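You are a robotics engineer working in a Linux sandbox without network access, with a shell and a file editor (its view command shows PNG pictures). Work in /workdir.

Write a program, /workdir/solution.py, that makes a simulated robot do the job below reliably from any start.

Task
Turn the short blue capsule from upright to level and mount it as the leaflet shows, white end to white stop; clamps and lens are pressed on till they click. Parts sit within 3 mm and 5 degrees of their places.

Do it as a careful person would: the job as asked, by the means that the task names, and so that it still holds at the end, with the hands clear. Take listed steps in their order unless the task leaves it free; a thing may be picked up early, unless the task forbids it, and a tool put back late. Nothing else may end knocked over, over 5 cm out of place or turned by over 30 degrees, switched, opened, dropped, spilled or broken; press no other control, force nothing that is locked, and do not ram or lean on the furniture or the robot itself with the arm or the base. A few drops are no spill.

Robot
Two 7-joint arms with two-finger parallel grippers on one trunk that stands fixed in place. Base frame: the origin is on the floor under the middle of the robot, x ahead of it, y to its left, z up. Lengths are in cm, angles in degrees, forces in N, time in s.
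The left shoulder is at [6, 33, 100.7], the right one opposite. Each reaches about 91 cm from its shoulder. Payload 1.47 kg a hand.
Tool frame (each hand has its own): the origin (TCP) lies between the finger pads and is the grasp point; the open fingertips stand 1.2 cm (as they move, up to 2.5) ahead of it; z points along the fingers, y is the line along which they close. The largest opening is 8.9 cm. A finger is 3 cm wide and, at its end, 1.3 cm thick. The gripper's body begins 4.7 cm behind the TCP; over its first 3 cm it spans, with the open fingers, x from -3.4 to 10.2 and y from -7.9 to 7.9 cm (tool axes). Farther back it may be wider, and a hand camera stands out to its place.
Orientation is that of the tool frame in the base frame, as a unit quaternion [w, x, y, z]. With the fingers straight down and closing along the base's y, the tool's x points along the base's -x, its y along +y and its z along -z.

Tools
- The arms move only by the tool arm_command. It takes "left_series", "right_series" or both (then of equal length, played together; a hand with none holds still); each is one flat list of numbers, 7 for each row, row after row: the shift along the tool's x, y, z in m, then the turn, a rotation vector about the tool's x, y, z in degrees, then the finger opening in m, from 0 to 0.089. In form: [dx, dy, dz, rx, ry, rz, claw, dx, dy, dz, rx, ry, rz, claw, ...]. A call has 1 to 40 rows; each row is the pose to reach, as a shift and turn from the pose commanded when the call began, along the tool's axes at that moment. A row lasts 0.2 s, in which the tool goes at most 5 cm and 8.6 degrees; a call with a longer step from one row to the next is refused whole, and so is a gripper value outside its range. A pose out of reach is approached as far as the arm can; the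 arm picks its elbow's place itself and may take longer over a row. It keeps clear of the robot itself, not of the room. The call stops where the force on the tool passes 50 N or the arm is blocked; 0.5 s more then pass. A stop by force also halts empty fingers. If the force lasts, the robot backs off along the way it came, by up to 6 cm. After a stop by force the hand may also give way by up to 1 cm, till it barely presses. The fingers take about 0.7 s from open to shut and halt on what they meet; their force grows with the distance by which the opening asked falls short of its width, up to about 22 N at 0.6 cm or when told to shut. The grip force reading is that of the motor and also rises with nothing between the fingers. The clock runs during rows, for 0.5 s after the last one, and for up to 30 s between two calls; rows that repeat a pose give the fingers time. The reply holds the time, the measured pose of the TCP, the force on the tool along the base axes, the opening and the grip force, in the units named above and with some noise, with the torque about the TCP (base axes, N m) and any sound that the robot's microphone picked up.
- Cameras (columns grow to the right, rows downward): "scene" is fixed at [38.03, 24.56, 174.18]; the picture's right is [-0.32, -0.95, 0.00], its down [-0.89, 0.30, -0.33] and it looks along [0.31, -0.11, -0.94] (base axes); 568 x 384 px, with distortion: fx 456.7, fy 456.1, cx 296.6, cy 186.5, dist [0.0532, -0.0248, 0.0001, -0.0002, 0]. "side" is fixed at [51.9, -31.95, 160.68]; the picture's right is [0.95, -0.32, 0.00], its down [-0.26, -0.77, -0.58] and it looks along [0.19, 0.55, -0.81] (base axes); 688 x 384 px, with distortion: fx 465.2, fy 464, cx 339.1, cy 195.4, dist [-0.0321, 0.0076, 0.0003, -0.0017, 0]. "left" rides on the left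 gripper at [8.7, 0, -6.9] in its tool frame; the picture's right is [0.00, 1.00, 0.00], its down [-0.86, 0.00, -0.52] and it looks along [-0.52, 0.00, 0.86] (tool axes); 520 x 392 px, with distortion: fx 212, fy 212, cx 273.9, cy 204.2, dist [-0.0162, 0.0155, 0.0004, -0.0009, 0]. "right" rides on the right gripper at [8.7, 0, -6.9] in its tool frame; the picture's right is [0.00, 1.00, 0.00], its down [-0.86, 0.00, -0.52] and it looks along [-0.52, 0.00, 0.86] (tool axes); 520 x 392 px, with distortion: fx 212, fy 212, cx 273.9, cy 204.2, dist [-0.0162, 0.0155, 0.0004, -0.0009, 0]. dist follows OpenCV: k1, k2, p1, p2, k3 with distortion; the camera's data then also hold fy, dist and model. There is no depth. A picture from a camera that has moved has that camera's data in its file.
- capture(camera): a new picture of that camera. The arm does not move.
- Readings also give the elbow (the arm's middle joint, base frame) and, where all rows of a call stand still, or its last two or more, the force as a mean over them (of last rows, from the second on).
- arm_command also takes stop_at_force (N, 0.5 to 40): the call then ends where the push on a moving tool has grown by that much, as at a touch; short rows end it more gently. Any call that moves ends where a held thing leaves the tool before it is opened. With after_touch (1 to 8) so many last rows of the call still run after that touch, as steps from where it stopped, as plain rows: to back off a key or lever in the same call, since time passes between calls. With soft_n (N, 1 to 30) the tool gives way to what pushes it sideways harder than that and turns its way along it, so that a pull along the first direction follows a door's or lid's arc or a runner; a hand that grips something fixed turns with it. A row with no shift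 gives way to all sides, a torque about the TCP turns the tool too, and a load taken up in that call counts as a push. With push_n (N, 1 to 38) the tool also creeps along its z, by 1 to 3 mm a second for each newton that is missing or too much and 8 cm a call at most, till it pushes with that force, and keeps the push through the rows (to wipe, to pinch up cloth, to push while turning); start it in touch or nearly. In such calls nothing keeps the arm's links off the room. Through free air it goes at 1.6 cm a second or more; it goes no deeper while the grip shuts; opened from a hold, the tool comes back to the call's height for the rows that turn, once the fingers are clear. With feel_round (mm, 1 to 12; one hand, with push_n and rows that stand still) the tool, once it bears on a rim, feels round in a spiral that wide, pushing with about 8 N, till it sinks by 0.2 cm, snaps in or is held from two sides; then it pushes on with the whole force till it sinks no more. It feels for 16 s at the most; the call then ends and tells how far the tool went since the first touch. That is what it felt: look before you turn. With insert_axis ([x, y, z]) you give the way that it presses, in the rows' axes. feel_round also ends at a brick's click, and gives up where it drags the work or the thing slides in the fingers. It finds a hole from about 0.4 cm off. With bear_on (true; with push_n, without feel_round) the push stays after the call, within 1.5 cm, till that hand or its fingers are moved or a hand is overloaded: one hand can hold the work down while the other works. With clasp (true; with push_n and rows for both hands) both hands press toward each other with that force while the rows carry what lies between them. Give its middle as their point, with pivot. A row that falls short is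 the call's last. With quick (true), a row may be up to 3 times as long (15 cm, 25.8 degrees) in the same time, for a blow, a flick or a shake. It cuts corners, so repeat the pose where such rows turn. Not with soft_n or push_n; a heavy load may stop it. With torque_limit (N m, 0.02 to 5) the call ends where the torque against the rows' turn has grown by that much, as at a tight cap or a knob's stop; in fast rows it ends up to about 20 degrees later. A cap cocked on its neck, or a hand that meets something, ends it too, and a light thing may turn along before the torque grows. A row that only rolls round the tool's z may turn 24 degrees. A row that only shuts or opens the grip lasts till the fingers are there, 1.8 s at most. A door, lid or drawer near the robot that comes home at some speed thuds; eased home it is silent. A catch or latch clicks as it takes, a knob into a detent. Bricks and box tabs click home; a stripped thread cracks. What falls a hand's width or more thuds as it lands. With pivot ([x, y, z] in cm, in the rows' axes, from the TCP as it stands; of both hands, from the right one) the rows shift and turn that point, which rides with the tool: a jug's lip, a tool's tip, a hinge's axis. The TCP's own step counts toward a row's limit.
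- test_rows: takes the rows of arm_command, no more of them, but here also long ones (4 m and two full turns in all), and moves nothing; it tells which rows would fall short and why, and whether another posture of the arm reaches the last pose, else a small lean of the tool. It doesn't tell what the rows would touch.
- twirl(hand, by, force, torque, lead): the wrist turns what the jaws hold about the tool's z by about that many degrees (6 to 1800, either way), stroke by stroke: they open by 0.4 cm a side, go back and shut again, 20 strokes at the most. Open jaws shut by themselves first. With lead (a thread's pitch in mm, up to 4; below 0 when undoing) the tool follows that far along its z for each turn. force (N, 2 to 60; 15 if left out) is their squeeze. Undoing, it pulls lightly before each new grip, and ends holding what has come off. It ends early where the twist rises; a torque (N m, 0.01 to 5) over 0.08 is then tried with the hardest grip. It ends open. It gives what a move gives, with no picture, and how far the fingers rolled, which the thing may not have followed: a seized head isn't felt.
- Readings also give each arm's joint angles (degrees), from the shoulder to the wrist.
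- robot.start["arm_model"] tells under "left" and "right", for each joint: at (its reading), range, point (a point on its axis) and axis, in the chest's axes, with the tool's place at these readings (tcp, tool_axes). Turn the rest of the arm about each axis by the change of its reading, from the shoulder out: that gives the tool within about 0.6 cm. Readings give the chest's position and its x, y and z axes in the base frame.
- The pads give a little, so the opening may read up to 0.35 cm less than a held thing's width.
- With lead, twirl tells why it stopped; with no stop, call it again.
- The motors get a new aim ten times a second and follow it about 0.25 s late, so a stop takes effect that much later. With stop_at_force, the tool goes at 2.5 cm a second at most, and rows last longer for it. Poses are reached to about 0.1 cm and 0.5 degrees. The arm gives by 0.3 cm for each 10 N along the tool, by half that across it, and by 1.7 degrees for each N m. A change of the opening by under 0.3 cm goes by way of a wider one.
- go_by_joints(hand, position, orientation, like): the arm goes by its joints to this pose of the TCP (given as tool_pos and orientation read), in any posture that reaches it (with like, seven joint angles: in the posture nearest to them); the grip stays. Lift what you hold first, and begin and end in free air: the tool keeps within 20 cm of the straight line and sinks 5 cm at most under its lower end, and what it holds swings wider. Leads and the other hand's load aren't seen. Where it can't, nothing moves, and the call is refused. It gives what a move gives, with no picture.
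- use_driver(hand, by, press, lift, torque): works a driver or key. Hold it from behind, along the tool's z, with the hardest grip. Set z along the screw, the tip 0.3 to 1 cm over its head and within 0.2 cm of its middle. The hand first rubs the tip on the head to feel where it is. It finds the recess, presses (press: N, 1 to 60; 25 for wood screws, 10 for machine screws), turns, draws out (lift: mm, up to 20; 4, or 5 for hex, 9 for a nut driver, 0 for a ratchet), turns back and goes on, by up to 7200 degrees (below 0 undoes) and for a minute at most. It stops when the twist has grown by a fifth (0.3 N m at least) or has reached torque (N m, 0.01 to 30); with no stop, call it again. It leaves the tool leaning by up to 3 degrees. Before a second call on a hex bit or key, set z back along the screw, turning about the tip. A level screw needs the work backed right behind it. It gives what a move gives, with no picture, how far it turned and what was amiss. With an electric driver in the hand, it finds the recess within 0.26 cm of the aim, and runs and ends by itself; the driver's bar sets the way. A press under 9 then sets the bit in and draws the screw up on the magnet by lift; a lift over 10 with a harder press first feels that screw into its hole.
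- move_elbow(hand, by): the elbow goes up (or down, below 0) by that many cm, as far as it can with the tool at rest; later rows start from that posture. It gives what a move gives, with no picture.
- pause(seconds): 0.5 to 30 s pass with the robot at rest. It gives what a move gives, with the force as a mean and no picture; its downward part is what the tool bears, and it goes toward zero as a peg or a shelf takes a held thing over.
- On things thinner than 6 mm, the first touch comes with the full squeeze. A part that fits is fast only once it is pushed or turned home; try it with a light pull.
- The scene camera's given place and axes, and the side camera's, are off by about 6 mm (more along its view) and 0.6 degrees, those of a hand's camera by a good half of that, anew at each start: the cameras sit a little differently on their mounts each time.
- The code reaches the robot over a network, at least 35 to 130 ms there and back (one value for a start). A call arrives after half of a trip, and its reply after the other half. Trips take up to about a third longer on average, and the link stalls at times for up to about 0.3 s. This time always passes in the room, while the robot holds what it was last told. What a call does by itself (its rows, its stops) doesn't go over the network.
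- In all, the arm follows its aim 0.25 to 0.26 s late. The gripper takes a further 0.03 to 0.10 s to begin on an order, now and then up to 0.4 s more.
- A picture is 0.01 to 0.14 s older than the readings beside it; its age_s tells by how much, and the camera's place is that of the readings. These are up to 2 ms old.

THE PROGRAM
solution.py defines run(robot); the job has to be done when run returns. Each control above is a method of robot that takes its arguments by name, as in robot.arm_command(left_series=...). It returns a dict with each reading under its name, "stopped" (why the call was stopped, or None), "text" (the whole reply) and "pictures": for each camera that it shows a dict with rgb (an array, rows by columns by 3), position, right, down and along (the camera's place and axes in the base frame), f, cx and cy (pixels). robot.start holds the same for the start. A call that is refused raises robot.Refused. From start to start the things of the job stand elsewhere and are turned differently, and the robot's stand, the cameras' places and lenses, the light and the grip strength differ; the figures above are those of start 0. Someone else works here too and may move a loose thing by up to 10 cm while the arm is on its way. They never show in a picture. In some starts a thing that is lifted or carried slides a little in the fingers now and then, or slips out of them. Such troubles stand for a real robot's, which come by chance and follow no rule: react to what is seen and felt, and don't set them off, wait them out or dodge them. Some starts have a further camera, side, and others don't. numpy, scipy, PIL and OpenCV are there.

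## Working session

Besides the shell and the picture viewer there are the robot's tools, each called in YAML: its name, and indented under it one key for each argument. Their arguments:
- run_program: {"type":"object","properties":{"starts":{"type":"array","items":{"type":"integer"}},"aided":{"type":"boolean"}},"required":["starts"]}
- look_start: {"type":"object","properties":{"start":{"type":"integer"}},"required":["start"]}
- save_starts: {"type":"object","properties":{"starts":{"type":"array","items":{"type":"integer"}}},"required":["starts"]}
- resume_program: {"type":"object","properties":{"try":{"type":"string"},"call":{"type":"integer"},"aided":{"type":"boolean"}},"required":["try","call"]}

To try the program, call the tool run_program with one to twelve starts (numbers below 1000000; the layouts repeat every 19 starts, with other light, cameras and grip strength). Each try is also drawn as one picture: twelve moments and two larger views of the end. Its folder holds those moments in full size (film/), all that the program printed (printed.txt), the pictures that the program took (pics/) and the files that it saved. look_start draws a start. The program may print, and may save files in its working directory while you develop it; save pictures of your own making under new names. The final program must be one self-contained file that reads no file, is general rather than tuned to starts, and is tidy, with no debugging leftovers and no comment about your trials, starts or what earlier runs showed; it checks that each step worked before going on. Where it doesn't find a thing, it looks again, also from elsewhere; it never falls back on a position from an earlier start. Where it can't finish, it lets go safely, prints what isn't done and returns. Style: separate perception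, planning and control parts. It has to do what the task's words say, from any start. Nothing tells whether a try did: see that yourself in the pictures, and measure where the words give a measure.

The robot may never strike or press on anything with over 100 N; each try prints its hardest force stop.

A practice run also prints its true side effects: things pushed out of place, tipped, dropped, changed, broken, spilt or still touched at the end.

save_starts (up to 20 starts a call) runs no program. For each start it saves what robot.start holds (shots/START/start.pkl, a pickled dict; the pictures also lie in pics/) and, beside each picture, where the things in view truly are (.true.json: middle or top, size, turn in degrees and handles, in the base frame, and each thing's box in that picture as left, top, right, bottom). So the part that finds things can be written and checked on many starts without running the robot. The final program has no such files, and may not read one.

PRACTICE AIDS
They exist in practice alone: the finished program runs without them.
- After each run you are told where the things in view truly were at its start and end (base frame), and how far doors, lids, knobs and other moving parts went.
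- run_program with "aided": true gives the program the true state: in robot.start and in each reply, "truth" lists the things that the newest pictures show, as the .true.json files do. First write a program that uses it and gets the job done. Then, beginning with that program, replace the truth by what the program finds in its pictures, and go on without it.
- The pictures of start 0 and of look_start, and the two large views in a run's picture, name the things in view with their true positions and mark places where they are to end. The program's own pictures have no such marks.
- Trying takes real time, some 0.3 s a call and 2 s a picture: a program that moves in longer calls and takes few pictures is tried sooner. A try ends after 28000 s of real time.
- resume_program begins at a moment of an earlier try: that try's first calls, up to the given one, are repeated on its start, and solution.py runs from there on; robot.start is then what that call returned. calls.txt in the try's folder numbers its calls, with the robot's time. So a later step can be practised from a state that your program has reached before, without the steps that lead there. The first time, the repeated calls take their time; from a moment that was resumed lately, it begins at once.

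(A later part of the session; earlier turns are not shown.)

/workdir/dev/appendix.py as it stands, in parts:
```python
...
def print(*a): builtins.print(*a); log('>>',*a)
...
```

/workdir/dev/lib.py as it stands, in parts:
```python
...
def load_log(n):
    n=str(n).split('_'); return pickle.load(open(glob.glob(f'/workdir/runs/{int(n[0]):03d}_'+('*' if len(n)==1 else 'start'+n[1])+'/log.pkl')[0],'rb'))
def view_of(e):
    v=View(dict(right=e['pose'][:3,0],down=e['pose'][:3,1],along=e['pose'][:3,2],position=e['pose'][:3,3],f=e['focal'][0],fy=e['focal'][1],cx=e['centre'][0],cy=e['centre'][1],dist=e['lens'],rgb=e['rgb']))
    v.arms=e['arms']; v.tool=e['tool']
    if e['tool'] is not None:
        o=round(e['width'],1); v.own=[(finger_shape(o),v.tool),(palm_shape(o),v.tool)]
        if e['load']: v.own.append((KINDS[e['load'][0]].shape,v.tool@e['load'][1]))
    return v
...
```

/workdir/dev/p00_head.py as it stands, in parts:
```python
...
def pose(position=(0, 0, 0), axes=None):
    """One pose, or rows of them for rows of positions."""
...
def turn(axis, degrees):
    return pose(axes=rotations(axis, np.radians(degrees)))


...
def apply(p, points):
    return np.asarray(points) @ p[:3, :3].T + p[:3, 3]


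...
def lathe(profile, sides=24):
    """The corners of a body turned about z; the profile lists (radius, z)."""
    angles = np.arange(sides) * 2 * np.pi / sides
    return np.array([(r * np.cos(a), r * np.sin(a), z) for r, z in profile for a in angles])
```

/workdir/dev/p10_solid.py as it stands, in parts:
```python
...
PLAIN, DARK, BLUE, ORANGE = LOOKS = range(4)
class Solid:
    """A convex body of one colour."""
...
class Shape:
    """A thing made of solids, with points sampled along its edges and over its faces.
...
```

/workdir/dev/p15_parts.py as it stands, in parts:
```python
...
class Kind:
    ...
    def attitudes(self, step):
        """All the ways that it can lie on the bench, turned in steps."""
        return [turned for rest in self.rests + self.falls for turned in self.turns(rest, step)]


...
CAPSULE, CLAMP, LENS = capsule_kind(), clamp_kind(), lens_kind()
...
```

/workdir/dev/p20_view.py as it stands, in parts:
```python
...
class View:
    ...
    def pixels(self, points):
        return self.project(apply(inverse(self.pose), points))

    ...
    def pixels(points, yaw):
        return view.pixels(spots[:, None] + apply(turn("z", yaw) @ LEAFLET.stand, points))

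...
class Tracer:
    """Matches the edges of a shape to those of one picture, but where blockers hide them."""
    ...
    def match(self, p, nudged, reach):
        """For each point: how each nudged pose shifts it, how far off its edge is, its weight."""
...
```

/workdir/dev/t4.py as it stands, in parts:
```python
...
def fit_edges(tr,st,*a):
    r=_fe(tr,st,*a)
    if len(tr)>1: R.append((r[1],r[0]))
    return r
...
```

```bash
cd /workdir/dev; cat > t5.py <<'E'
exec(open('/workdir/dev/lib.py').read())
L=load_log('25_9')
def resid(v,shape,p,mid):
    tr=Tracer(v,shape,v.own); q,s=fit_edges([tr],p,pose(mid),[0.3]*3+[0.01]*3,3)
    if not s: return np.nan,np.nan
    _,off,w=tr.match(q,[q],3); return s,np.minimum(np.abs(off),1.5).mean()
for name,prof in dict(old=[(1.1, 0), (1.1, 1.42), (1.0, 1.8), (0.7, 2.08), (0.35, 2.2)],b=[(1.1,0),(1.1,1.3),(1.0,1.7),(0.75,2.02),(0.35,2.2)],c=[(1.1,0),(1.1,1.2),(0.99,1.6),(0.7,1.97),(0.3,2.18)],d=[(1.08,0),(1.08,1.4),(0.97,1.8),(0.7,2.1),(0.3,2.28)]).items():
  shape=Shape([Solid(lathe(prof,32),ORANGE,smooth=True)],ORANGE,(0,0,1.1),0.5); print(name)
  for idx in ([53,54,55],[76,77,78],[81,82,83],[84,85,86]):
    views=[view_of(L[j]) for j in idx]; mid=np.array([t for t in L[idx[0]]['truth'] if 'lens' in t['name']][0]['centre']); R=[]
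    for a in LENS.attitudes(15):
        p=pose(mid-apply(a,shape.centre))@a; r=np.array([resid(v,shape,p,mid) for v in views]); R.append((r[:,1].mean(),r[:,0].mean(),a[:3,2].round(1),r[:,1]))
    print('  ',idx[0],' | '.join('%.2f %.2f %s'%r[:3] for r in sorted(R,key=lambda r:r[0])[:5]))
E
export OMP_NUM_THREADS=1 OPENBLAS_NUM_THREADS=1; python t5.py
```

```text
old
   53 0.14 1.00 [0. 0. 1.] | 0.14 1.00 [0. 0. 1.] | 0.27 1.00 [ 0.  0. -1.] | 0.28 1.00 [ 0.  0. -1.] | 0.53 0.77 [-0.7 -0.7  0. ]
   76 0.58 0.79 [-0.5 -0.9  0. ] | 0.61 0.74 [-0.7 -0.7  0. ] | 0.65 0.76 [0. 0. 1.] | 0.65 0.75 [0.7 0.7 0. ] | 0.66 0.72 [0. 0. 1.]
   81 0.59 0.80 [-0.5 -0.9  0. ] | 0.62 0.75 [0. 0. 1.] | 0.63 0.77 [-0.7 -0.7  0. ] | 0.64 0.75 [0. 0. 1.] | 0.66 0.72 [ 0.7 -0.7  0. ]
   84 0.54 0.78 [-0.5 -0.9  0. ] | 0.60 0.75 [-0.7 -0.7  0. ] | 0.69 0.67 [0. 0. 1.] | 0.71 0.63 [0. 0. 1.] | 0.72 0.63 [ 0.  0. -1.]
b
   53 0.13 1.00 [0. 0. 1.] | 0.13 1.00 [0. 0. 1.] | 0.26 1.00 [ 0.  0. -1.] | 0.27 1.00 [ 0.  0. -1.] | 0.53 0.77 [-0.7 -0.7  0. ]
   76 0.56 0.78 [-0.5 -0.9  0. ] | 0.59 0.73 [-0.7 -0.7  0. ] | 0.65 0.73 [0. 0. 1.] | 0.66 0.72 [0. 0. 1.] | 0.69 0.72 [ 0.9 -0.5  0. ]
   81 0.57 0.81 [-0.5 -0.9  0. ] | 0.62 0.75 [0. 0. 1.] | 0.63 0.77 [-0.7 -0.7  0. ] | 0.64 0.75 [0. 0. 1.] | 0.68 0.73 [ 0.7 -0.7  0. ]
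   84 0.56 0.78 [-0.5 -0.9  0. ] | 0.59 0.77 [-0.7 -0.7  0. ] | 0.71 0.66 [0. 0. 1.] | 0.73 0.61 [ 0.  0. -1.] | 0.73 0.63 [ 0.  0. -1.]
c
   53 0.20 1.00 [0. 0. 1.] | 0.20 1.00 [0. 0. 1.] | 0.31 1.00 [ 0.  0. -1.] | 0.31 1.00 [ 0.  0. -1.] | 0.57 0.79 [-0.7 -0.7  0. ]
   76 0.54 0.83 [-0.7 -0.7  0. ] | 0.55 0.80 [-0.5 -0.9  0. ] | 0.65 0.73 [0. 0. 1.] | 0.66 0.72 [ 0.9 -0.5  0. ] | 0.67 0.71 [0. 0. 1.]
   81 0.57 0.81 [-0.5 -0.9  0. ] | 0.59 0.80 [-0.7 -0.7  0. ] | 0.63 0.75 [0. 0. 1.] | 0.64 0.76 [0. 0. 1.] | 0.71 0.70 [0.7 0.7 0. ]
   84 0.59 0.76 [-0.5 -0.9  0. ] | 0.60 0.77 [-0.7 -0.7  0. ] | 0.70 0.66 [0. 0. 1.] | 0.71 0.62 [ 0.  0. -1.] | 0.72 0.63 [ 0.  0. -1.]
d
   53 0.12 1.00 [0. 0. 1.] | 0.13 1.00 [0. 0. 1.] | 0.23 1.00 [ 0.  0. -1.] | 0.23 1.00 [ 0.  0. -1.] | 0.54 0.75 [-0.7 -0.7  0. ]
   76 0.62 0.70 [-0.5 -0.9  0. ] | 0.64 0.72 [0. 0. 1.] | 0.64 0.71 [0. 0. 1.] | 0.67 0.71 [-0.7 -0.7  0. ] | 0.73 0.69 [ 0.9 -0.5  0. ]
   81 0.60 0.74 [0. 0. 1.] | 0.62 0.75 [0. 0. 1.] | 0.63 0.71 [-0.5 -0.9  0. ] | 0.69 0.70 [ 0.7 -0.7  0. ] | 0.71 0.66 [ 0.  0. -1.]
   84 0.61 0.79 [-0.5 -0.9  0. ] | 0.66 0.75 [-0.7 -0.7  0. ] | 0.72 0.65 [ 0.  0. -1.] | 0.73 0.64 [ 0.  0. -1.] | 0.74 0.64 [0. 0. 1.]
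```

```bash
cd /workdir/dev; cat > t6.py <<'E'
exec(open('/workdir/dev/lib.py').read())
L=load_log('25_9'); ims=[]; shape=LENS.shape
for i in (76,77,78,84,85,86):
    v=view_of(L[i]); mid=np.array([t for t in L[i]['truth'] if 'lens' in t['name']][0]['centre'])
    a=turn('z',53)@LENS.falls[0]; p=pose(mid-apply(a,shape.centre))@a
    tr=Tracer(v,shape,v.own); q,s=fit_edges([tr],p,pose(mid),[0.3]*3+[0.01]*3,3); _,off,w=tr.match(q,[q],3)
    px=v.pixels(apply(q,shape.points[tr.chosen])); c=v.pixels(mid); r=212*2.0/np.linalg.norm(v.eye-mid); k=200/r
    M=np.array([[k,0,200-c[0]*k],[0,k,200-c[1]*k]]); im=cv2.warpAffine(v.rgb[...,::-1].astype('uint8'),M,(400,400),flags=cv2.INTER_CUBIC)
    for u,o in zip(px,off): cv2.circle(im,tuple(((u-c)*k+200).astype(int).tolist()),2,(0,255,0) if abs(o)<1 else (255,0,0) if o>0 else (0,0,255),-1)
    ims.append(im); print(s,len(px))
cv2.imwrite('/workdir/m1.png',np.vstack([np.hstack(ims[:3]),np.hstack(ims[3:])]))
E
export OMP_NUM_THREADS=1 OPENBLAS_NUM_THREADS=1; python t6.py
```

```text
0.8333333333333334 60
0.8392857142857143 56
0.85 60
0.95 60
0.9482758620689655 58
0.9833333333333333 60
```

View /workdir/m1.png

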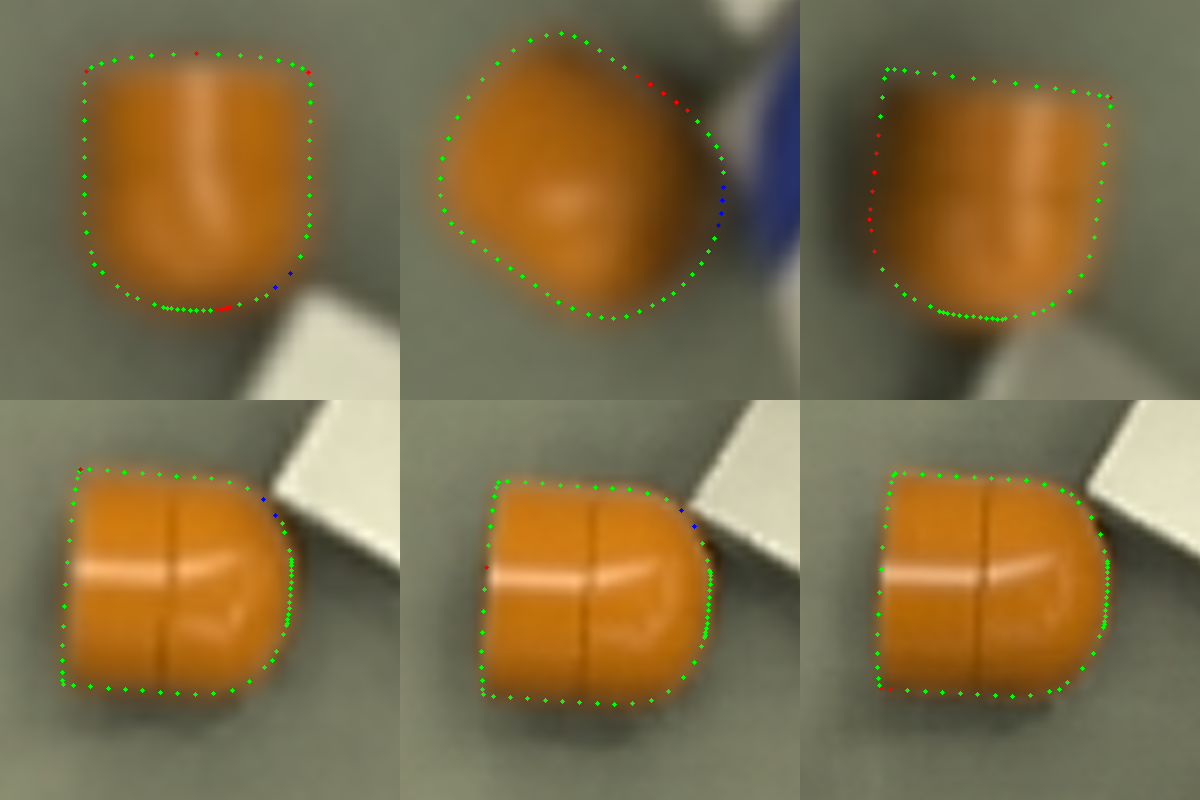

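```bash
cd /workdir/dev; ls -la; wc -l p*.py; cat build.sh mk.sh ov.sh; cat drop.py
```

```text
total 352
drwxr-xr-x 5 agent agent  4096 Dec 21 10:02 .
drwxr-xr-x 7 agent agent  4096 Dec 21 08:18 ..
-rw-r--r-- 1 agent agent  5755 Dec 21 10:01 appendix.py
-rw-r--r-- 1 agent agent  1405 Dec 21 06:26 armmodel.txt
drwxr-xr-x 2 agent agent  4096 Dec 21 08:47 bak1
drwxr-xr-x 2 agent agent  4096 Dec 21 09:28 bak2
-rw-r--r-- 1 agent agent  2614 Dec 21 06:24 base.py
-rw-r--r-- 1 agent agent  1445 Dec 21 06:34 br.pkl
-rwxr-xr-x 1 agent agent   311 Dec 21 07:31 build.sh
-rw-r--r-- 1 agent agent  1173 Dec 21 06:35 ca.pkl
-rw-r--r-- 1 agent agent  1400 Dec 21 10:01 drop.py
-rw-r--r-- 1 agent agent  8535 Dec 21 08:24 e.py
-rw-r--r-- 1 agent agent   739 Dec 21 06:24 e1.py
-rw-r--r-- 1 agent agent  1327 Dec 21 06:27 e2.py
-rw-r--r-- 1 agent agent  1307 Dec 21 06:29 e3.py
-rw-r--r-- 1 agent agent  1124 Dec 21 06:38 e4.py
-rw-r--r-- 1 agent agent  1088 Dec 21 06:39 e5.py
-rw-r--r-- 1 agent agent  1030 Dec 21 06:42 e6.py
-rw-r--r-- 1 agent agent  1222 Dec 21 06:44 e7.py
-rw-r--r-- 1 agent agent   414 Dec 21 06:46 e8.py
-rw-r--r-- 1 agent agent  1119 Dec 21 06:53 e9.py
-rw-r--r-- 1 agent agent   311 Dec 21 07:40 ed.py
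-rw-r--r-- 1 agent agent  1647 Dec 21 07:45 ev.py
-rw-r--r-- 1 agent agent  1621 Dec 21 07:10 fit_cap.py
-rw-r--r-- 1 agent agent  3098 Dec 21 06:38 fit_fingers.py
-rw-r--r-- 1 agent agent   574 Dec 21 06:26 k0.py
-rw-r--r-- 1 agent agent  3811 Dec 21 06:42 kin0.py
-rw-r--r-- 1 agent agent  3235 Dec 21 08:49 lib.py
-rwxr-xr-x 1 agent agent   102 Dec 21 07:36 mk.sh
-rw-r--r-- 1 agent agent   599 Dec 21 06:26 mont.py
-rw-r--r-- 1 agent agent  2759 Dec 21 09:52 n0.txt
-rw-r--r-- 1 agent agent  2847 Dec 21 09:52 n1.txt
-rw-r--r-- 1 agent agent  1136 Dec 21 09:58 n2.txt
-rw-r--r-- 1 agent agent  1320 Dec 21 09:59 n3.txt
-rw-r--r-- 1 agent agent   676 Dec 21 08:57 o1.txt
-rw-r--r-- 1 agent agent   683 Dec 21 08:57 o2.txt
drwxr-xr-x 2 agent agent  4096 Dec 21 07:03 old
-rwxr-xr-x 1 agent agent   190 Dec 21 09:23 ov.sh
-rw-r--r-- 1 agent agent  3638 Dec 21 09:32 p00_head.py
-rw-r--r-- 1 agent agent  7139 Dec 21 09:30 p10_solid.py
-rw-r--r-- 1 agent agent 14814 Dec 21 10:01 p15_parts.py
-rw-r--r-- 1 agent agent 18907 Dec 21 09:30 p20_view.py
-rw-r--r-- 1 agent agent 12013 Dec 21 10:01 p30_scene.py
-rw-r--r-- 1 agent agent  5335 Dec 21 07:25 p40_arm.py
-rw-r--r-- 1 agent agent 13112 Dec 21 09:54 p45_plan.py
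-rw-r--r-- 1 agent agent  5545 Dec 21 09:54 p47_route.py
-rw-r--r-- 1 agent agent  3996 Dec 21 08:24 p50_rig.py
-rw-r--r-- 1 agent agent 18612 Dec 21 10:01 p55_skills.py
-rw-r--r-- 1 agent agent  4353 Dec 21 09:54 p60_job.py
-rw-r--r-- 1 agent agent  4060 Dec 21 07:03 sfit.py
-rw-r--r-- 1 agent agent   223 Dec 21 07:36 sh.py
-rw-r--r-- 1 agent agent  3007 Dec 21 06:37 shp.py
-rw-r--r-- 1 agent agent   650 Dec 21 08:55 t.py
-rw-r--r-- 1 agent agent  1648 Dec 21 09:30 t1.py
-rw-r--r-- 1 agent agent   670 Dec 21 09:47 t2.py
-rw-r--r-- 1 agent agent   858 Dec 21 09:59 t3.py
-rw-r--r-- 1 agent agent   714 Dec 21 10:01 t4.py
-rw-r--r-- 1 agent agent  1111 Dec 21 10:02 t5.py
-rw-r--r-- 1 agent agent   911 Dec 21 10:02 t6.py
-rw-r--r-- 1 agent agent  1262 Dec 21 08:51 tfall.py
-rw-r--r-- 1 agent agent  2177 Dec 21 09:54 tnear.py
-rw-r--r-- 1 agent agent  2509 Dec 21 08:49 tplan.py
-rw-r--r-- 1 agent agent   859 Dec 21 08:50 tsurv.py
-rw-r--r-- 1 agent agent   433 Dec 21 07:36 x1.py
-rw-r--r-- 1 agent agent  1177 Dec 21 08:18 x2.py
   127 p00_head.py
   136 p10_solid.py
   294 p15_parts.py
   356 p20_view.py
   233 p30_scene.py
    99 p40_arm.py
   244 p45_plan.py
   102 p47_route.py
    86 p50_rig.py
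   404 p55_skills.py
   108 p60_job.py
  2189 total
#!/bin/bash
cd /workdir/dev
python - "$1" <<'P'
import glob,sys
s="\n\n\n".join(open(f).read().strip("\n") for f in sorted(glob.glob('p[0-9][0-9]_*.py')))+"\n"
if sys.argv[1]!='final': s+=open('appendix.py').read()
open('../solution.py','w').write(s); compile(s,'s','exec'); print(len(s.split('\n')),'lines')
P
#!/bin/bash
# build with a test tail
cd /workdir/dev; ./build.sh >/dev/null; cat $1 >> ../solution.py
#!/bin/bash
grep -E "^>>|^ROUTE|^STATE|SPACE|FREEFIT|SETTLED|SHOWS.*False|SEAT = False|^CPU" /workdir/runs/$1/log.txt | tail -n +${2:-6} | sed -E 's/ q=\[[^]]*\]//g; s/ +/ /g' | cut -c1-190

# ---- injected drops ----
import random
RND=random.SystemRandom(); BUDGET=dict(capsule=1,clamp=3,lens=2); W=[]
_wrap(Worker,'__init__',lambda r,dt,self,robot: W.append(self))
_rc=Rig.call
def _dropcall(self,hand,aim,control,/,**k):
    ld=W[0].loads[hand] if W else None
    if ld and self.claws[hand]==0 and self.width(hand)>0.3 and not BUSY and BUDGET[ld.thing.kind.name]>0 and 'push_n' not in k and k.get('stop_at_force',6)==6:
        kind=ld.thing.kind; p=self.tool(hand)@ld.grip; low=apply(p,kind.shape.corners)[:,2].min()-BENCH
        over=np.linalg.norm((p[:3,3]-W[0].bench.bracket.pose[:3,3])[:2])<7
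        if low>(7.7 if kind is LENS else 4.5) and RND.random()<((0.5 if kind is CAPSULE else 0.3) if over else 0.06):
            BUSY.append(1); BUDGET[kind.name]-=1; log('>> INJECT',kind.name,p[:3,3],'low %.1f'%low,'over' if over else '')
            a=RND.uniform(0,6.28); v=self.tool(hand)[:3,:3].T@np.array([np.cos(a),np.sin(a),0])*(RND.choice([0,0.4,1.0]) if low>9.5 else 0)/100
            o=min(ld.grasp.width+1.5,8.9)/100; rows=[]
            for s,c in zip((1,2,3,4,4,3,2,1,0,0),(0,o,o,o,o,o,0,0,0,0)): rows+=[*(v*s),0,0,0,c]
            self.readings.update(self.robot.arm_command(**{hand+'_series':list(map(float,rows))})); NC[0]+=1
            self.robot.pause(seconds=2); NC[0]+=1
            BUSY.pop()
    return _rc(self,hand,aim,control,**k)
BUSY=[]; Rig.call=_dropcall
```

```bash
cd /workdir/dev; cat p00_head.py p10_solid.py p15_parts.py
```

```text
"""Lay the capsule in its bracket, press both clamps on, then the lens.

Lengths are in cm, angles in degrees, forces in N. A pose is a 4 x 4 matrix.
The parts of this file: geometry, models, perception, planning, control, the job.
"""
import collections
import functools
import itertools
from dataclasses import dataclass, field, replace

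import cv2
import numpy as np
from scipy import ndimage
from scipy.spatial import ConvexHull
from scipy.spatial.transform import Rotation

HANDS = ("right", "left")
BENCH = 74.0                                # height of the bench top
WORK_AREA = ((49.0, 94.0), (-52.0, 52.0))   # where loose parts are looked for
WIDE_OPEN = 8.9


def other_hand(hand):
    return HANDS[1 - HANDS.index(hand)]


class Trouble(Exception):
    """A step did not work out; the job may try it again."""


class Lost(Trouble):
    """A thing does not show from anywhere."""


class Moved(Trouble):
    """A thing stands elsewhere than a step was planned for."""


# ======================================================================
# Geometry
# ======================================================================

def pose(position=(0, 0, 0), axes=None):
    """One pose, or rows of them for rows of positions."""
    result = np.tile(np.eye(4), np.shape(position)[:-1] + (1, 1))
    result[..., :3, 3] = position
    if axes is not None:
        result[..., :3, :3] = axes
    return result


def shift(x=0.0, y=0.0, z=0.0):
    return pose((x, y, z))


def rotations(axis, radians):
    """Rotation matrices about the named axis, for an array of angles."""
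    k = "xyz".index(axis)
    i, j = (k + 1) % 3, (k + 2) % 3
    result = np.zeros(np.shape(radians) + (3, 3))
    result[..., k, k] = 1
    result[..., i, i] = result[..., j, j] = np.cos(radians)
    result[..., j, i] = np.sin(radians)
    result[..., i, j] = -result[..., j, i]
    return result


def turn(axis, degrees):
    return pose(axes=rotations(axis, np.radians(degrees)))


def inverse(p):
    return pose(-p[:3, :3].T @ p[:3, 3], p[:3, :3].T)


def apply(p, points):
    return np.asarray(points) @ p[:3, :3].T + p[:3, 3]


def from_twist(twist):
    """The pose of six numbers: a shift, then a rotation vector in degrees. Also for rows."""
    twist = np.asarray(twist, float)
    return pose(twist[..., :3], Rotation.from_rotvec(twist[..., 3:], degrees=True).as_matrix())


def to_twist(p):
    return np.r_[p[:3, 3], Rotation.from_matrix(p[:3, :3]).as_rotvec(degrees=True)]


def about(point, motion):
    """A motion that turns round the origin, made to turn round a point instead."""
    return pose(point) @ motion @ pose(-point)


def gap(a, b):
    """Distance and angle between two poses."""
    twist = to_twist(inverse(a) @ b)
    return np.linalg.norm(twist[:3]), np.linalg.norm(twist[3:])


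def near(a, b, distance, angle):
    return all(np.less(gap(a, b), (distance, angle)))


def unit(vectors):
    return vectors / np.maximum(np.linalg.norm(vectors, axis=-1, keepdims=True), 1e-9)


def ramp(values, low, high):
    return np.clip((values - low) / (high - low), 0, 1)


def grid(*axes):
    return np.array(list(itertools.product(*axes)), float)


def prism(axis, span, profile):
    """The corners of a profile drawn out over span along the axis with that index."""
    return np.array([np.insert(np.array(p, float), axis, end) for end in span for p in profile])


def lathe(profile, sides=24):
    """The corners of a body turned about z; the profile lists (radius, z)."""
    angles = np.arange(sides) * 2 * np.pi / sides
    return np.array([(r * np.cos(a), r * np.sin(a), z) for r, z in profile for a in angles])


# ======================================================================
# Models: solids and shapes
# ======================================================================

PLAIN, DARK, BLUE, ORANGE = LOOKS = range(4)


class Solid:
    """A convex body of one colour."""

    def __init__(self, corners, look=PLAIN, smooth=False):
        self.corners, self.look, self.smooth = np.asarray(corners, float), look, smooth
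        self.hull = ConvexHull(self.corners)
        planes = np.unique(self.hull.equations.round(4), axis=0)
        self.normals, self.offsets = planes[:, :3], -planes[:, 3]
        self.centre = (self.corners.min(0) + self.corners.max(0)) / 2
        self.half_size = self.corners.max(0) - self.centre
        self.radius = np.linalg.norm(self.corners - self.centre, axis=1).max()

    def moved(self, p):
        return Solid(apply(p, self.corners), self.look, self.smooth)

    def edges(self):
        """For each edge: its ends, the normals of its faces, whether it is sharp, the look."""
        normals = self.hull.equations[:, :3]
        for face, others in enumerate(self.hull.neighbors):
            for k, other in enumerate(others):
                bend = normals[face] @ normals[other]
                if other > face and bend < 0.99995:
                    a, b = self.corners[np.delete(self.hull.simplices[face], k)]
                    sharp = bend < 0.8 and not self.smooth
                    yield a, b, normals[face], normals[other], sharp, self.look

    def surface(self, spacing):
        """Points spread evenly over the surface, with their normals."""
        faces = self.corners[self.hull.simplices]
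        areas = np.linalg.norm(np.cross(*(faces[:, 1:] - faces[:, :1]).swapaxes(0, 1)), axis=1) / 2
        count = max(40, int(areas.sum() / spacing ** 2))
        picks = np.searchsorted(np.cumsum(areas), (np.arange(count) + 0.5) / count * areas.sum())
        mix = np.random.default_rng(0).dirichlet((1, 1, 1), count)
        return np.einsum("nk,nkj->nj", mix, faces[picks]), self.hull.equations[picks, :3]

    def entries(self, eye, rays):
        """How far along each of these rays from eye the solid begins, for rays that meet it."""
        gaps = self.normals @ eye - self.offsets
        rates = np.maximum(-rays @ self.normals[gaps > 0].T, 1e-3)
        return (gaps[gaps > 0] / rates).max(1, initial=0.0)

    def hides(self, points, eye, margin):
        """Which points lie behind this solid, grown by margin, as seen from eye."""
        rays = eye - points
        along = np.clip(((self.centre - points) * rays).sum(1) / (rays ** 2).sum(1), 0, 1)
        miss = np.linalg.norm(points + along[:, None] * rays - self.centre, axis=1)
        close = np.flatnonzero(miss < self.radius + margin)
        rate = rays[close] @ self.normals.T
        rate[np.abs(rate) < 1e-9] = 1e-9
        reach = (self.offsets + margin - points[close] @ self.normals.T) / rate
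        enter = np.where(rate < 0, reach, 0.0).max(1, initial=0.0)
        leave = np.where(rate > 0, reach, 1.0).min(1, initial=1.0)
        hidden = np.zeros(len(points), bool)
        hidden[close] = leave > enter
        return hidden


class Shape:
    """A thing made of solids, with points sampled along its edges and over its faces.

    The anchor is a point well inside its main colour; grain is the size of its details.
    """

    def __init__(self, solids, look=DARK, anchor=(0, 0, 0), grain=0.6):
        self.solids, self.look, self.anchor, self.grain = solids, look, np.array(anchor), grain
        self.corners = np.concatenate([solid.corners for solid in solids])
        self.centre = (self.corners.min(0) + self.corners.max(0)) / 2
        edges = [edge for solid in solids for edge in solid.edges()]
        counts = [max(1, int(np.linalg.norm(b - a) / grain * 3)) for a, b, *_ in edges]
        part = np.concatenate([(np.arange(n) + 0.5) / n for n in counts])[:, None]
        a, b, self.n1, self.n2, self.sharp, self.edge_looks = (
            np.repeat(np.array(column), counts, axis=0) for column in zip(*edges))
        self.points, self.tangents = a + part * (b - a), unit(b - a)
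        faces = [solid.surface(grain) for solid in solids]
        self.skin, self.skin_normals = (np.concatenate(column) for column in zip(*faces))
        self.skin_looks = np.repeat([s.look for s in solids], [len(f[0]) for f in faces])
        self.probes = functools.lru_cache(maxsize=None)(self.probes_from)

    def hides(self, points, eye, margin):
        return np.any([solid.hides(points, eye, margin) for solid in self.solids], axis=0)

    def contains(self, points):
        inside = np.zeros(points.shape[:-1], bool)
        for solid in self.solids:
            close = (np.abs(points - solid.centre) < solid.half_size).all(-1)
            inside[close] |= (points[close] @ solid.normals.T < solid.offsets).all(1)
        return inside

    def behind(self, points, eye, margin=0.0):
        """Which lines of sight through these points meet the shape, before or after them."""
        return self.hides(eye + (points - eye) * 4, eye, margin)

    def edges_from(self, eye):
        """Indices of the edge points that show from eye, and which of them are outline."""
        rays = unit(eye - self.points)
        facing1, facing2 = (self.n1 * rays).sum(1), (self.n2 * rays).sum(1)
        outline = facing1 * facing2 < 0
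        shown = np.flatnonzero(outline | self.sharp & (np.minimum(facing1, facing2) > 0.15))
        shown = shown[~self.hides(self.points[shown], eye, -0.02)]
        return shown, outline[shown]

    def outward(self, indices, eye):
        """Directions across both these edges and the line of sight, away from their solids."""
        across = unit(np.cross(self.tangents[indices], eye - self.points[indices]))
        side = (across * (self.n1[indices] + self.n2[indices])).sum(1, keepdims=True)
        return np.where(side < 0, -across, across)

    def resting(self, turned):
        """The pose of the shape, turned so, on the plane z = 0 and centred over its origin."""
        x, y, _ = apply(turned, self.centre)
        return shift(-x, -y, -apply(turned, self.corners)[:, 2].min()) @ turned

    def probes_from(self, azimuth, elevation, distance):
        """Groups of (look, points) to test a picture at; look None is the surroundings."""
        eye = self.centre + rotations("z", azimuth) @ rotations("y", -elevation)[:, 0] * distance
        shown = (self.skin_normals * unit(eye - self.skin)).sum(1) > 0.25
        shown[shown] = ~self.hides(self.skin[shown], eye, -0.02)
        groups = [(look, self.skin[shown & (self.skin_looks == look)]) for look in LOOKS]
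        edges, outline = self.edges_from(eye)
        around = self.points[edges[outline]] + self.outward(edges[outline], eye) * self.grain
        groups.append((None, around[~self.behind(around, eye, self.grain * 0.6)]))
        return [(look, points[::len(points) // 100 + 1].astype(np.float32))
                for look, points in groups if len(points) > 3]


def mirrored(corners, look, xs=(1,), ys=(1,)):
    return [Solid(corners * (x, y, 1), look) for x in xs for y in ys]


# ======================================================================
# Models: the things of the job and the hand
# ======================================================================

BOTH = (1, -1)
DOWN = turn("y", 180)       # fingers straight down, closing along y
PLATE = (10.44, 5.45, 0.8)  # of the bracket: half its length, half its width, its thickness
CAMERA = pose((8.72, 0, -6.88)) @ turn("y", -31.16) @ turn("z", 90)     # in the tool frame


def bracket_solids():
    """Origin under the middle of the plate; x points to the white stop."""
    length, width, top = PLATE
    stop = prism(1, (-1.6, 1.6), [(8.6, top), (9.4, top), (9.4, 5.2), (8.88, 5.2), (8.6, 4.77)])
    cheek = prism(0, (3.8, 5.4), [(2.84, top), (3.44, top), (3.44, 4.08), (3.22, 4.4),
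                                  (3.06, 4.4), (2.84, 4.08)])
    lug = prism(1, (3.0, 4.2), [(0.85, top), (1.23, top), (1.23, 2.45), (1.1, 2.45), (0.85, 2.15)])
    solids = [Solid(stop), Solid(stop * (-1, 1, 1), DARK),
              Solid(grid((-length, length), (-width, width), (top - 0.03, top)))]
    solids += mirrored(grid((3.8, 5.4), (-2.84, 2.84), (top, 1.85)), DARK, BOTH)
    solids += mirrored(cheek, DARK, BOTH, BOTH)
    for side in BOTH:
        solids += mirrored(lug * (side, 1, 1) + (4.6, 0, 0), DARK, BOTH, BOTH)
    return solids


def capsule_solids():
    """Origin in the middle of the body; x points to the white end, z along the stud."""
    angles = np.arange(32) * np.pi / 16
    circle = np.c_[np.cos(angles), np.sin(angles)]
    section = np.sign(circle) * np.abs(circle) ** 0.75 * (2.77, 2.22)
    rings = [(5.9, 1, 1), (6.9, 0.98, 0.97), (7.3, 0.955, 0.915), (7.9, 0.86, 0.81),
             (8.3, 0.73, 0.7), (8.48, 0.48, 0.36)]     # x, and how much y and z shrink there

    def piece(rings, look):
        return Solid([(x, *(p * scale)) for x, *scale in rings for p in section], look, True)

    return [piece(rings[:2], PLAIN), piece(rings[1:], BLUE),
            piece([(-x, *scale) for x, *scale in rings] + rings[:1], BLUE),
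            Solid(lathe([(1.18, 2.1), (1.18, 2.34)]), DARK),
            Solid(lathe([(0.53, 2.34), (0.53, 2.89), (0.35, 3.02)], 16), ORANGE, smooth=True)]


def clamp_solids():
    """Origin between the feet; y runs from leg to leg, z up to the grip block."""
    thick = (-0.8, 0.8)
    shoulder = prism(0, thick, [(3.52, 3.7), (3.92, 3.7), (3.92, 4.87), (3.43, 5.7),
                                (2.62, 5.98), (2.1, 5.98), (2.1, 5.46)])
    return (mirrored(grid((-0.78, 0.78), (-1.39, 1.39), (5.98, 7.08)), DARK)
            + mirrored(grid(thick, (-2.1, 2.1), (5.46, 5.98)), DARK)
            + mirrored(grid(thick, (3.52, 3.92), (0, 3.7)), DARK, ys=BOTH)
            + mirrored(shoulder, DARK, ys=BOTH))


def lens_solids():
    """Origin in the middle of the open end; z points to the dome."""
    profile = [(1.1, 0), (1.1, 1.42), (1.0, 1.8), (0.7, 2.08), (0.35, 2.2)]
    return [Solid(lathe(profile, 32), ORANGE, smooth=True)]


def leaflet_solids():
    """Origin in the middle of the lower edge; z runs up the sheet, y through it to the back."""
    return [Solid(grid((-21, 21), (0, 0.3), (0, 30.5)))]


def fingertip(opening):
    """How far the fingertips stand ahead of the TCP; they swing on links 5.5 cm long."""
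    return np.sqrt(5.5 ** 2 - (opening / 2 - 0.9) ** 2) - 3.0


@functools.lru_cache(maxsize=None)
def finger_shape(opening):
    """The two fingers in the tool frame, as the hand's camera sees them."""
    y, z = opening / 2, fingertip(opening) + 0.07
    pad = prism(1, (y, y + 0.2), [(side * x, z - back) for side in BOTH
                                  for x, back in ((1.46, 3.9), (1.46, 0.25), (1.3, 0.09))])
    plate = grid((-1.42, 1.42), (y + 0.2, y + 0.84), (z - 3.9, z))
    rib = grid((-0.77, 0.77), (y + 0.84, y + 1.42), (z - 4.6, z - 1.08))
    return Shape([s for corners in (pad, plate, rib) for s in mirrored(corners, DARK, ys=BOTH)])


@functools.lru_cache(maxsize=None)
def palm_shape(opening):
    """The links and the body behind the fingers, as far as they hide things from the camera."""
    y, z = opening / 2, fingertip(opening)
    links = prism(0, (-1.7, 1.7), [(y, z - 3.4), (y + 1.5, z - 3.1), (y + 3.8, z - 6.4),
                                   (y + 3.8, -8), (max(y - 1.2, 0.1), -8)])
    body = Solid(grid((-3.6, 3.6), (-6, 6), (-9, -4.7)), DARK)
    return Shape(mirrored(links, DARK, ys=BOTH) + [body], grain=5)


@functools.lru_cache(maxsize=None)
def hand_balls(opening):
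    """The hand as balls (x, y, z, radius) in the tool frame: the fingers, and all the rest."""
    y, z = opening / 2, fingertip(opening)
    fingers = grid((-1.2, -0.4, 0.4, 1.2), (y + 0.3, y + 0.6), z - 0.3 - 0.8 * np.arange(5), [0.4])
    ribs = grid((-0.4, 0.4), [y + 1.0], z - 1.5 - 0.9 * np.arange(3), [0.55])
    links = [(0, y + 1.3, z - 5.2, 1.9), (0, y + 2.0, z - 7.2, 2.1), (0, 2.6, -8.7, 4.1),
             (0, 2.6, -12, 4.3), (-4, 1, -10, 2.8)]
    camera = [(9.2, 0, -7.8, 2.8), (6, 0, -10, 2)]
    wrist = [(0, 0, -z, 5.3) for z in (16, 20, 24, 27)]
    fingers = np.r_[fingers, ribs]
    return (np.r_[fingers, fingers * (1, -1, 1, 1)],
            np.r_[links, np.multiply(links, (1, -1, 1, 1)), camera, wrist])


@dataclass(eq=False)
class Grasp:
    tool: np.ndarray    # the tool's pose in the frame of the part
    width: float        # of the part between the pads
    opening: float      # on the way in and out
    cost: float


@dataclass(eq=False)
class Kind:
    """What is known about one kind of thing."""
    name: str
    shape: Shape
    stand: np.ndarray                               # how it rests on the bench as laid out
    yaws: range                                     # the turns of that to look for
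    rests: list = field(default_factory=list)       # how it is set down for a new grasp
    falls: list = field(default_factory=list)       # how else it can come to lie
    symmetries: list = field(default_factory=lambda: [np.eye(4)])
    grasps: list = field(default_factory=list)      # to mount it with
    rescues: list = field(default_factory=list)     # to pick it up with after a fall
    pinches: list = field(default_factory=list)     # (point, direction, width) of opposite faces
    seats: list = field(default_factory=list)       # in the frame of the bracket
    hover: float = 0.0                              # it is free of its seat from this height on
    entry: float = 0.0                              # and in its guides below this one
    touch: float = 4.0                              # the force to feel for the seat with
    clicks: bool = False
    white_end: bool = False                         # its first solid marks one end

    def turns(self, rest, step):
        """A rest, turned about the vertical in steps till it looks the same again."""
        period = 360 // len(self.symmetries) if abs(rest[2, 2]) > 0.9 else 360
        return [turn("z", yaw) @ rest for yaw in range(0, period, step)]

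    def attitudes(self, step):
        """All the ways that it can lie on the bench, turned in steps."""
        return [turned for rest in self.rests + self.falls for turned in self.turns(rest, step)]


def capsule_grasps():
    for lean, x, flip in itertools.product(range(-40, 61, 10), (0, 0.8, -0.8), (180, 0)):
        camera_low = lean if flip else -lean
        if camera_low <= 10:
            depth = 0.5 + min(abs(lean), 30) / 55
            tool = shift(x) @ turn("y", lean) @ DOWN @ turn("z", flip) @ shift(z=-depth)
            cost = (lean / 40) ** 2 + abs(x) / 2 + max(camera_low, 0) / 20
            yield Grasp(tool, 5.6, WIDE_OPEN, cost)


def clamp_grasps():
    """Deep across both legs, where it can slide a little and stay held; or by the block."""
    for lean in (0, 10, -10, 20, 30, 45):
        depth = (1.3 - 1.5 * np.sin(np.radians(abs(lean)))) / np.cos(np.radians(lean))
        tool = shift(z=3.6) @ turn("y", -lean) @ DOWN @ shift(z=depth - fingertip(7.8))
        yield Grasp(tool, 7.8, WIDE_OPEN, (lean / 25) ** 2)
    for lean in (0, 10, -10, 20):
        height = 6.1 + 0.8 * np.tan(np.radians(abs(lean)))
        tool = shift(z=height) @ turn("y", -lean) @ DOWN @ shift(z=-fingertip(2.8))
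        yield Grasp(tool, 2.8, 5.2, 8 + (lean / 20) ** 2)


def lens_grasps():
    for lean in (0, 10, -10, 20, 30, 40):
        aside = lean / 45
        height = 0.35 + (1.5 - abs(aside)) * np.sin(np.radians(abs(lean)))
        tool = shift(z=height) @ turn("y", -lean) @ DOWN @ shift(aside, 0, -fingertip(2.2))
        yield Grasp(tool, 2.2, 4.6, (lean / 25) ** 2)


def capsule_rescues():
    """Across the body however it is rolled, and beside the stud where that is in the way."""
    body = capsule_solids()[0].corners
    for roll, lean, flip in itertools.product(range(0, 360, 20), (-25, 0, 20, 35, 50), (0, 180)):
        width = np.ptp(apply(turn("x", -roll), body)[:, 1])
        x = 3.0 if abs(np.sin(np.radians(roll))) > 0.75 else 0.0
        tool = shift(x) @ turn("x", roll) @ turn("y", lean) @ DOWN @ turn("z", flip)
        yield Grasp(tool @ shift(z=1.1 - fingertip(width)), width, WIDE_OPEN, 1 + (lean / 50) ** 2)


def lying_grasps(width, opening, floor, middle, leans):
    """Across y, for a part that lies on the plane x = -floor; middle is the z to hold it at."""
    for lean, margin, flip in itertools.product(leans, (0.25, 0.6), (0, 180)):
        along = np.cos(np.radians(lean))
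        tips = shift(margin - floor + 1.45 * abs(along), 0, middle - 0.6 * max(along, 0))
        tool = tips @ turn("y", lean) @ DOWN @ turn("z", flip) @ shift(z=-fingertip(width))
        yield Grasp(tool, width, opening, 4 * margin)


def clamp_rescues():
    """Across both legs or the block; or across the strap, at the block, a shoulder or a foot."""
    yield from lying_grasps(7.8, WIDE_OPEN, 0.8, 2.7, (35, 45, 55, 90, 125, 135, 150))
    yield from lying_grasps(2.8, 5.2, 0.8, 7.6, (90,))
    for y, z, leans in ((0, 6.3, (0, 45)), (3.2, 5.1, (0, 30, 55, 90)), (3.7, 1.2, (90, 135, 180))):
        for lean, flip in itertools.product(leans, (90, -90)):
            tool = shift(0, y, z) @ turn("x", -lean) @ DOWN @ turn("z", flip)
            yield Grasp(tool @ shift(z=1.0 - fingertip(1.6)), 1.6, 4.0, 1.5)


@functools.lru_cache(maxsize=None)
def plucks(kind, down):
    """Narrow grasps from above for tight spots, the surest first; down is in the part's frame."""
    grasps = []
    for point, across, width in kind.pinches:
        slope, opening = np.dot(across, down), min(width + 1.2, WIDE_OPEN)
        ahead = unit(down - slope * np.array(across))
        frame = pose(point, np.c_[np.cross(across, ahead), across, ahead])
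        fingers = np.r_[hand_balls(opening)[0], hand_balls(width)[0]][:, :3]
        for lean, aside, depth in grid(range(-60, 61, 20), (0, 0.9, -0.9), (0.9, 0.55, 0.15)):
            tool = frame @ turn("y", lean) @ shift(aside, 0, depth - fingertip(width))
            cost = (lean / 40) ** 2 + abs(aside) + 3 * abs(slope) + 0.5 / depth + 1 / width
            if abs(slope) < 0.6 and not kind.shape.contains(apply(tool, fingers)).any():
                grasps += [Grasp(tool @ flip, width, opening, cost) for flip in spins(180)]
    return sorted(grasps, key=lambda grasp: grasp.cost)


def spins(step):
    return [turn("z", angle) for angle in range(0, 360, step)]


def capsule_kind():
    shape = Shape(capsule_solids(), BLUE, (-4, 0, 0))
    upright, level = shape.resting(turn("y", -90)), shape.resting(np.eye(4))
    pinches = [((x, 0, 0), across, np.ptp(shape.solids[0].corners @ across)) for x in (0, 3, -3)
               for across in rotations("x", np.radians(range(0, 180, 20)))[:, 1]]
    return Kind("capsule", shape, upright, range(0, 360, 12), rests=[level, upright],
                falls=[shape.resting(turn("x", roll)) for roll in (141, -141, 90, -90)],
                grasps=list(capsule_grasps()), rescues=list(capsule_rescues()), pinches=pinches,
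                seats=[shift(z=4.08)], hover=4.0, entry=0.6, white_end=True)


def clamp_kind():
    shape = Shape(clamp_solids(), DARK, (0, 0, 6.4), 0.5)
    x, y, z = np.eye(3)
    pinches = [((0, 0, 0.7), y, 7.8), ((0, 0, 2.5), y, 7.8), ((0, 0, 4.2), y, 7.8),
               ((0, 0, 6.6), y, 2.8), ((0, 0, 6.27), z, 1.6), ((0, 0, 6.3), x, 1.6)]
    for side, height in grid(BOTH, (0.6, 2.2)):
        pinches += [((0, 3.72 * side, height), y, 0.4), ((0, 3.72 * side, 2 * height), x, 1.6)]
    return Kind("clamp", shape, np.eye(4), range(0, 180, 9), rests=[np.eye(4)],
                falls=[shape.resting(t) for t in (turn("y", -90), turn("x", 90), turn("x", 180))],
                symmetries=spins(180), grasps=list(clamp_grasps()), rescues=list(clamp_rescues()),
                pinches=pinches, seats=[shift(4.6 * end, 0, 0.85) for end in BOTH],
                hover=4.3, entry=0.8, clicks=True)


def lens_kind():
    shape = Shape(lens_solids(), ORANGE, (0, 0, 1.1), 0.5)
    rescues = lying_grasps(2.2, 4.2, 1.1, 0.9, (40, 50, 60, 90, 135))
    pinches = [((0, 0, 1), across, 2.2) for across in [(0, 0, 1)] + [s[1, :3] for s in spins(30)[:6]]]
    return Kind("lens", shape, np.eye(4), range(1), rests=[np.eye(4)],
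                falls=[shape.resting(turn("y", angle)) for angle in (-90, 180)],
                symmetries=spins(20), grasps=list(lens_grasps()), rescues=list(rescues),
                pinches=pinches, seats=[shift(z=6.42)], hover=1.4, entry=0.3, touch=2.0, clicks=True)


LEAFLET = Kind("leaflet", Shape(leaflet_solids(), None, grain=3), turn("x", -30),
               range(-132, -46, 3))
BRACKET = Kind("bracket", Shape(bracket_solids(), DARK, (4.6, 0, 1.8)), np.eye(4),
               range(0, 360, 8), white_end=True)
CAPSULE, CLAMP, LENS = capsule_kind(), clamp_kind(), lens_kind()


@dataclass(eq=False)
class Thing:
    kind: Kind
    pose: np.ndarray = None     # in the base frame; None while it is held or its place unknown
    seen_close: bool = False    # whether a hand's camera gave that pose
    seat: np.ndarray = None     # where it sits on the bracket, once it does

    def forget(self):
        self.pose, self.seen_close = None, False

    @property
    def middle(self):
        return apply(self.pose, self.kind.shape.centre)

    @property
    def fallen(self):
        """Whether it lies otherwise than it is laid out or set down."""
        return not any(np.allclose(self.pose[2], (shift(z=BENCH) @ rest)[2], atol=0.05)
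                       for rest in self.kind.rests)

    def nearest(self, p):
        """Of the poses in which the thing looks the same, the one that is turned most like p."""
        if self.kind is LENS:
            x, y = self.pose[:3, :2].T @ p[:3, 0]
            return self.pose @ turn("z", np.degrees(np.arctan2(y, x)))
        return min((self.pose @ s for s in self.kind.symmetries), key=lambda q: gap(q, p)[1])
```

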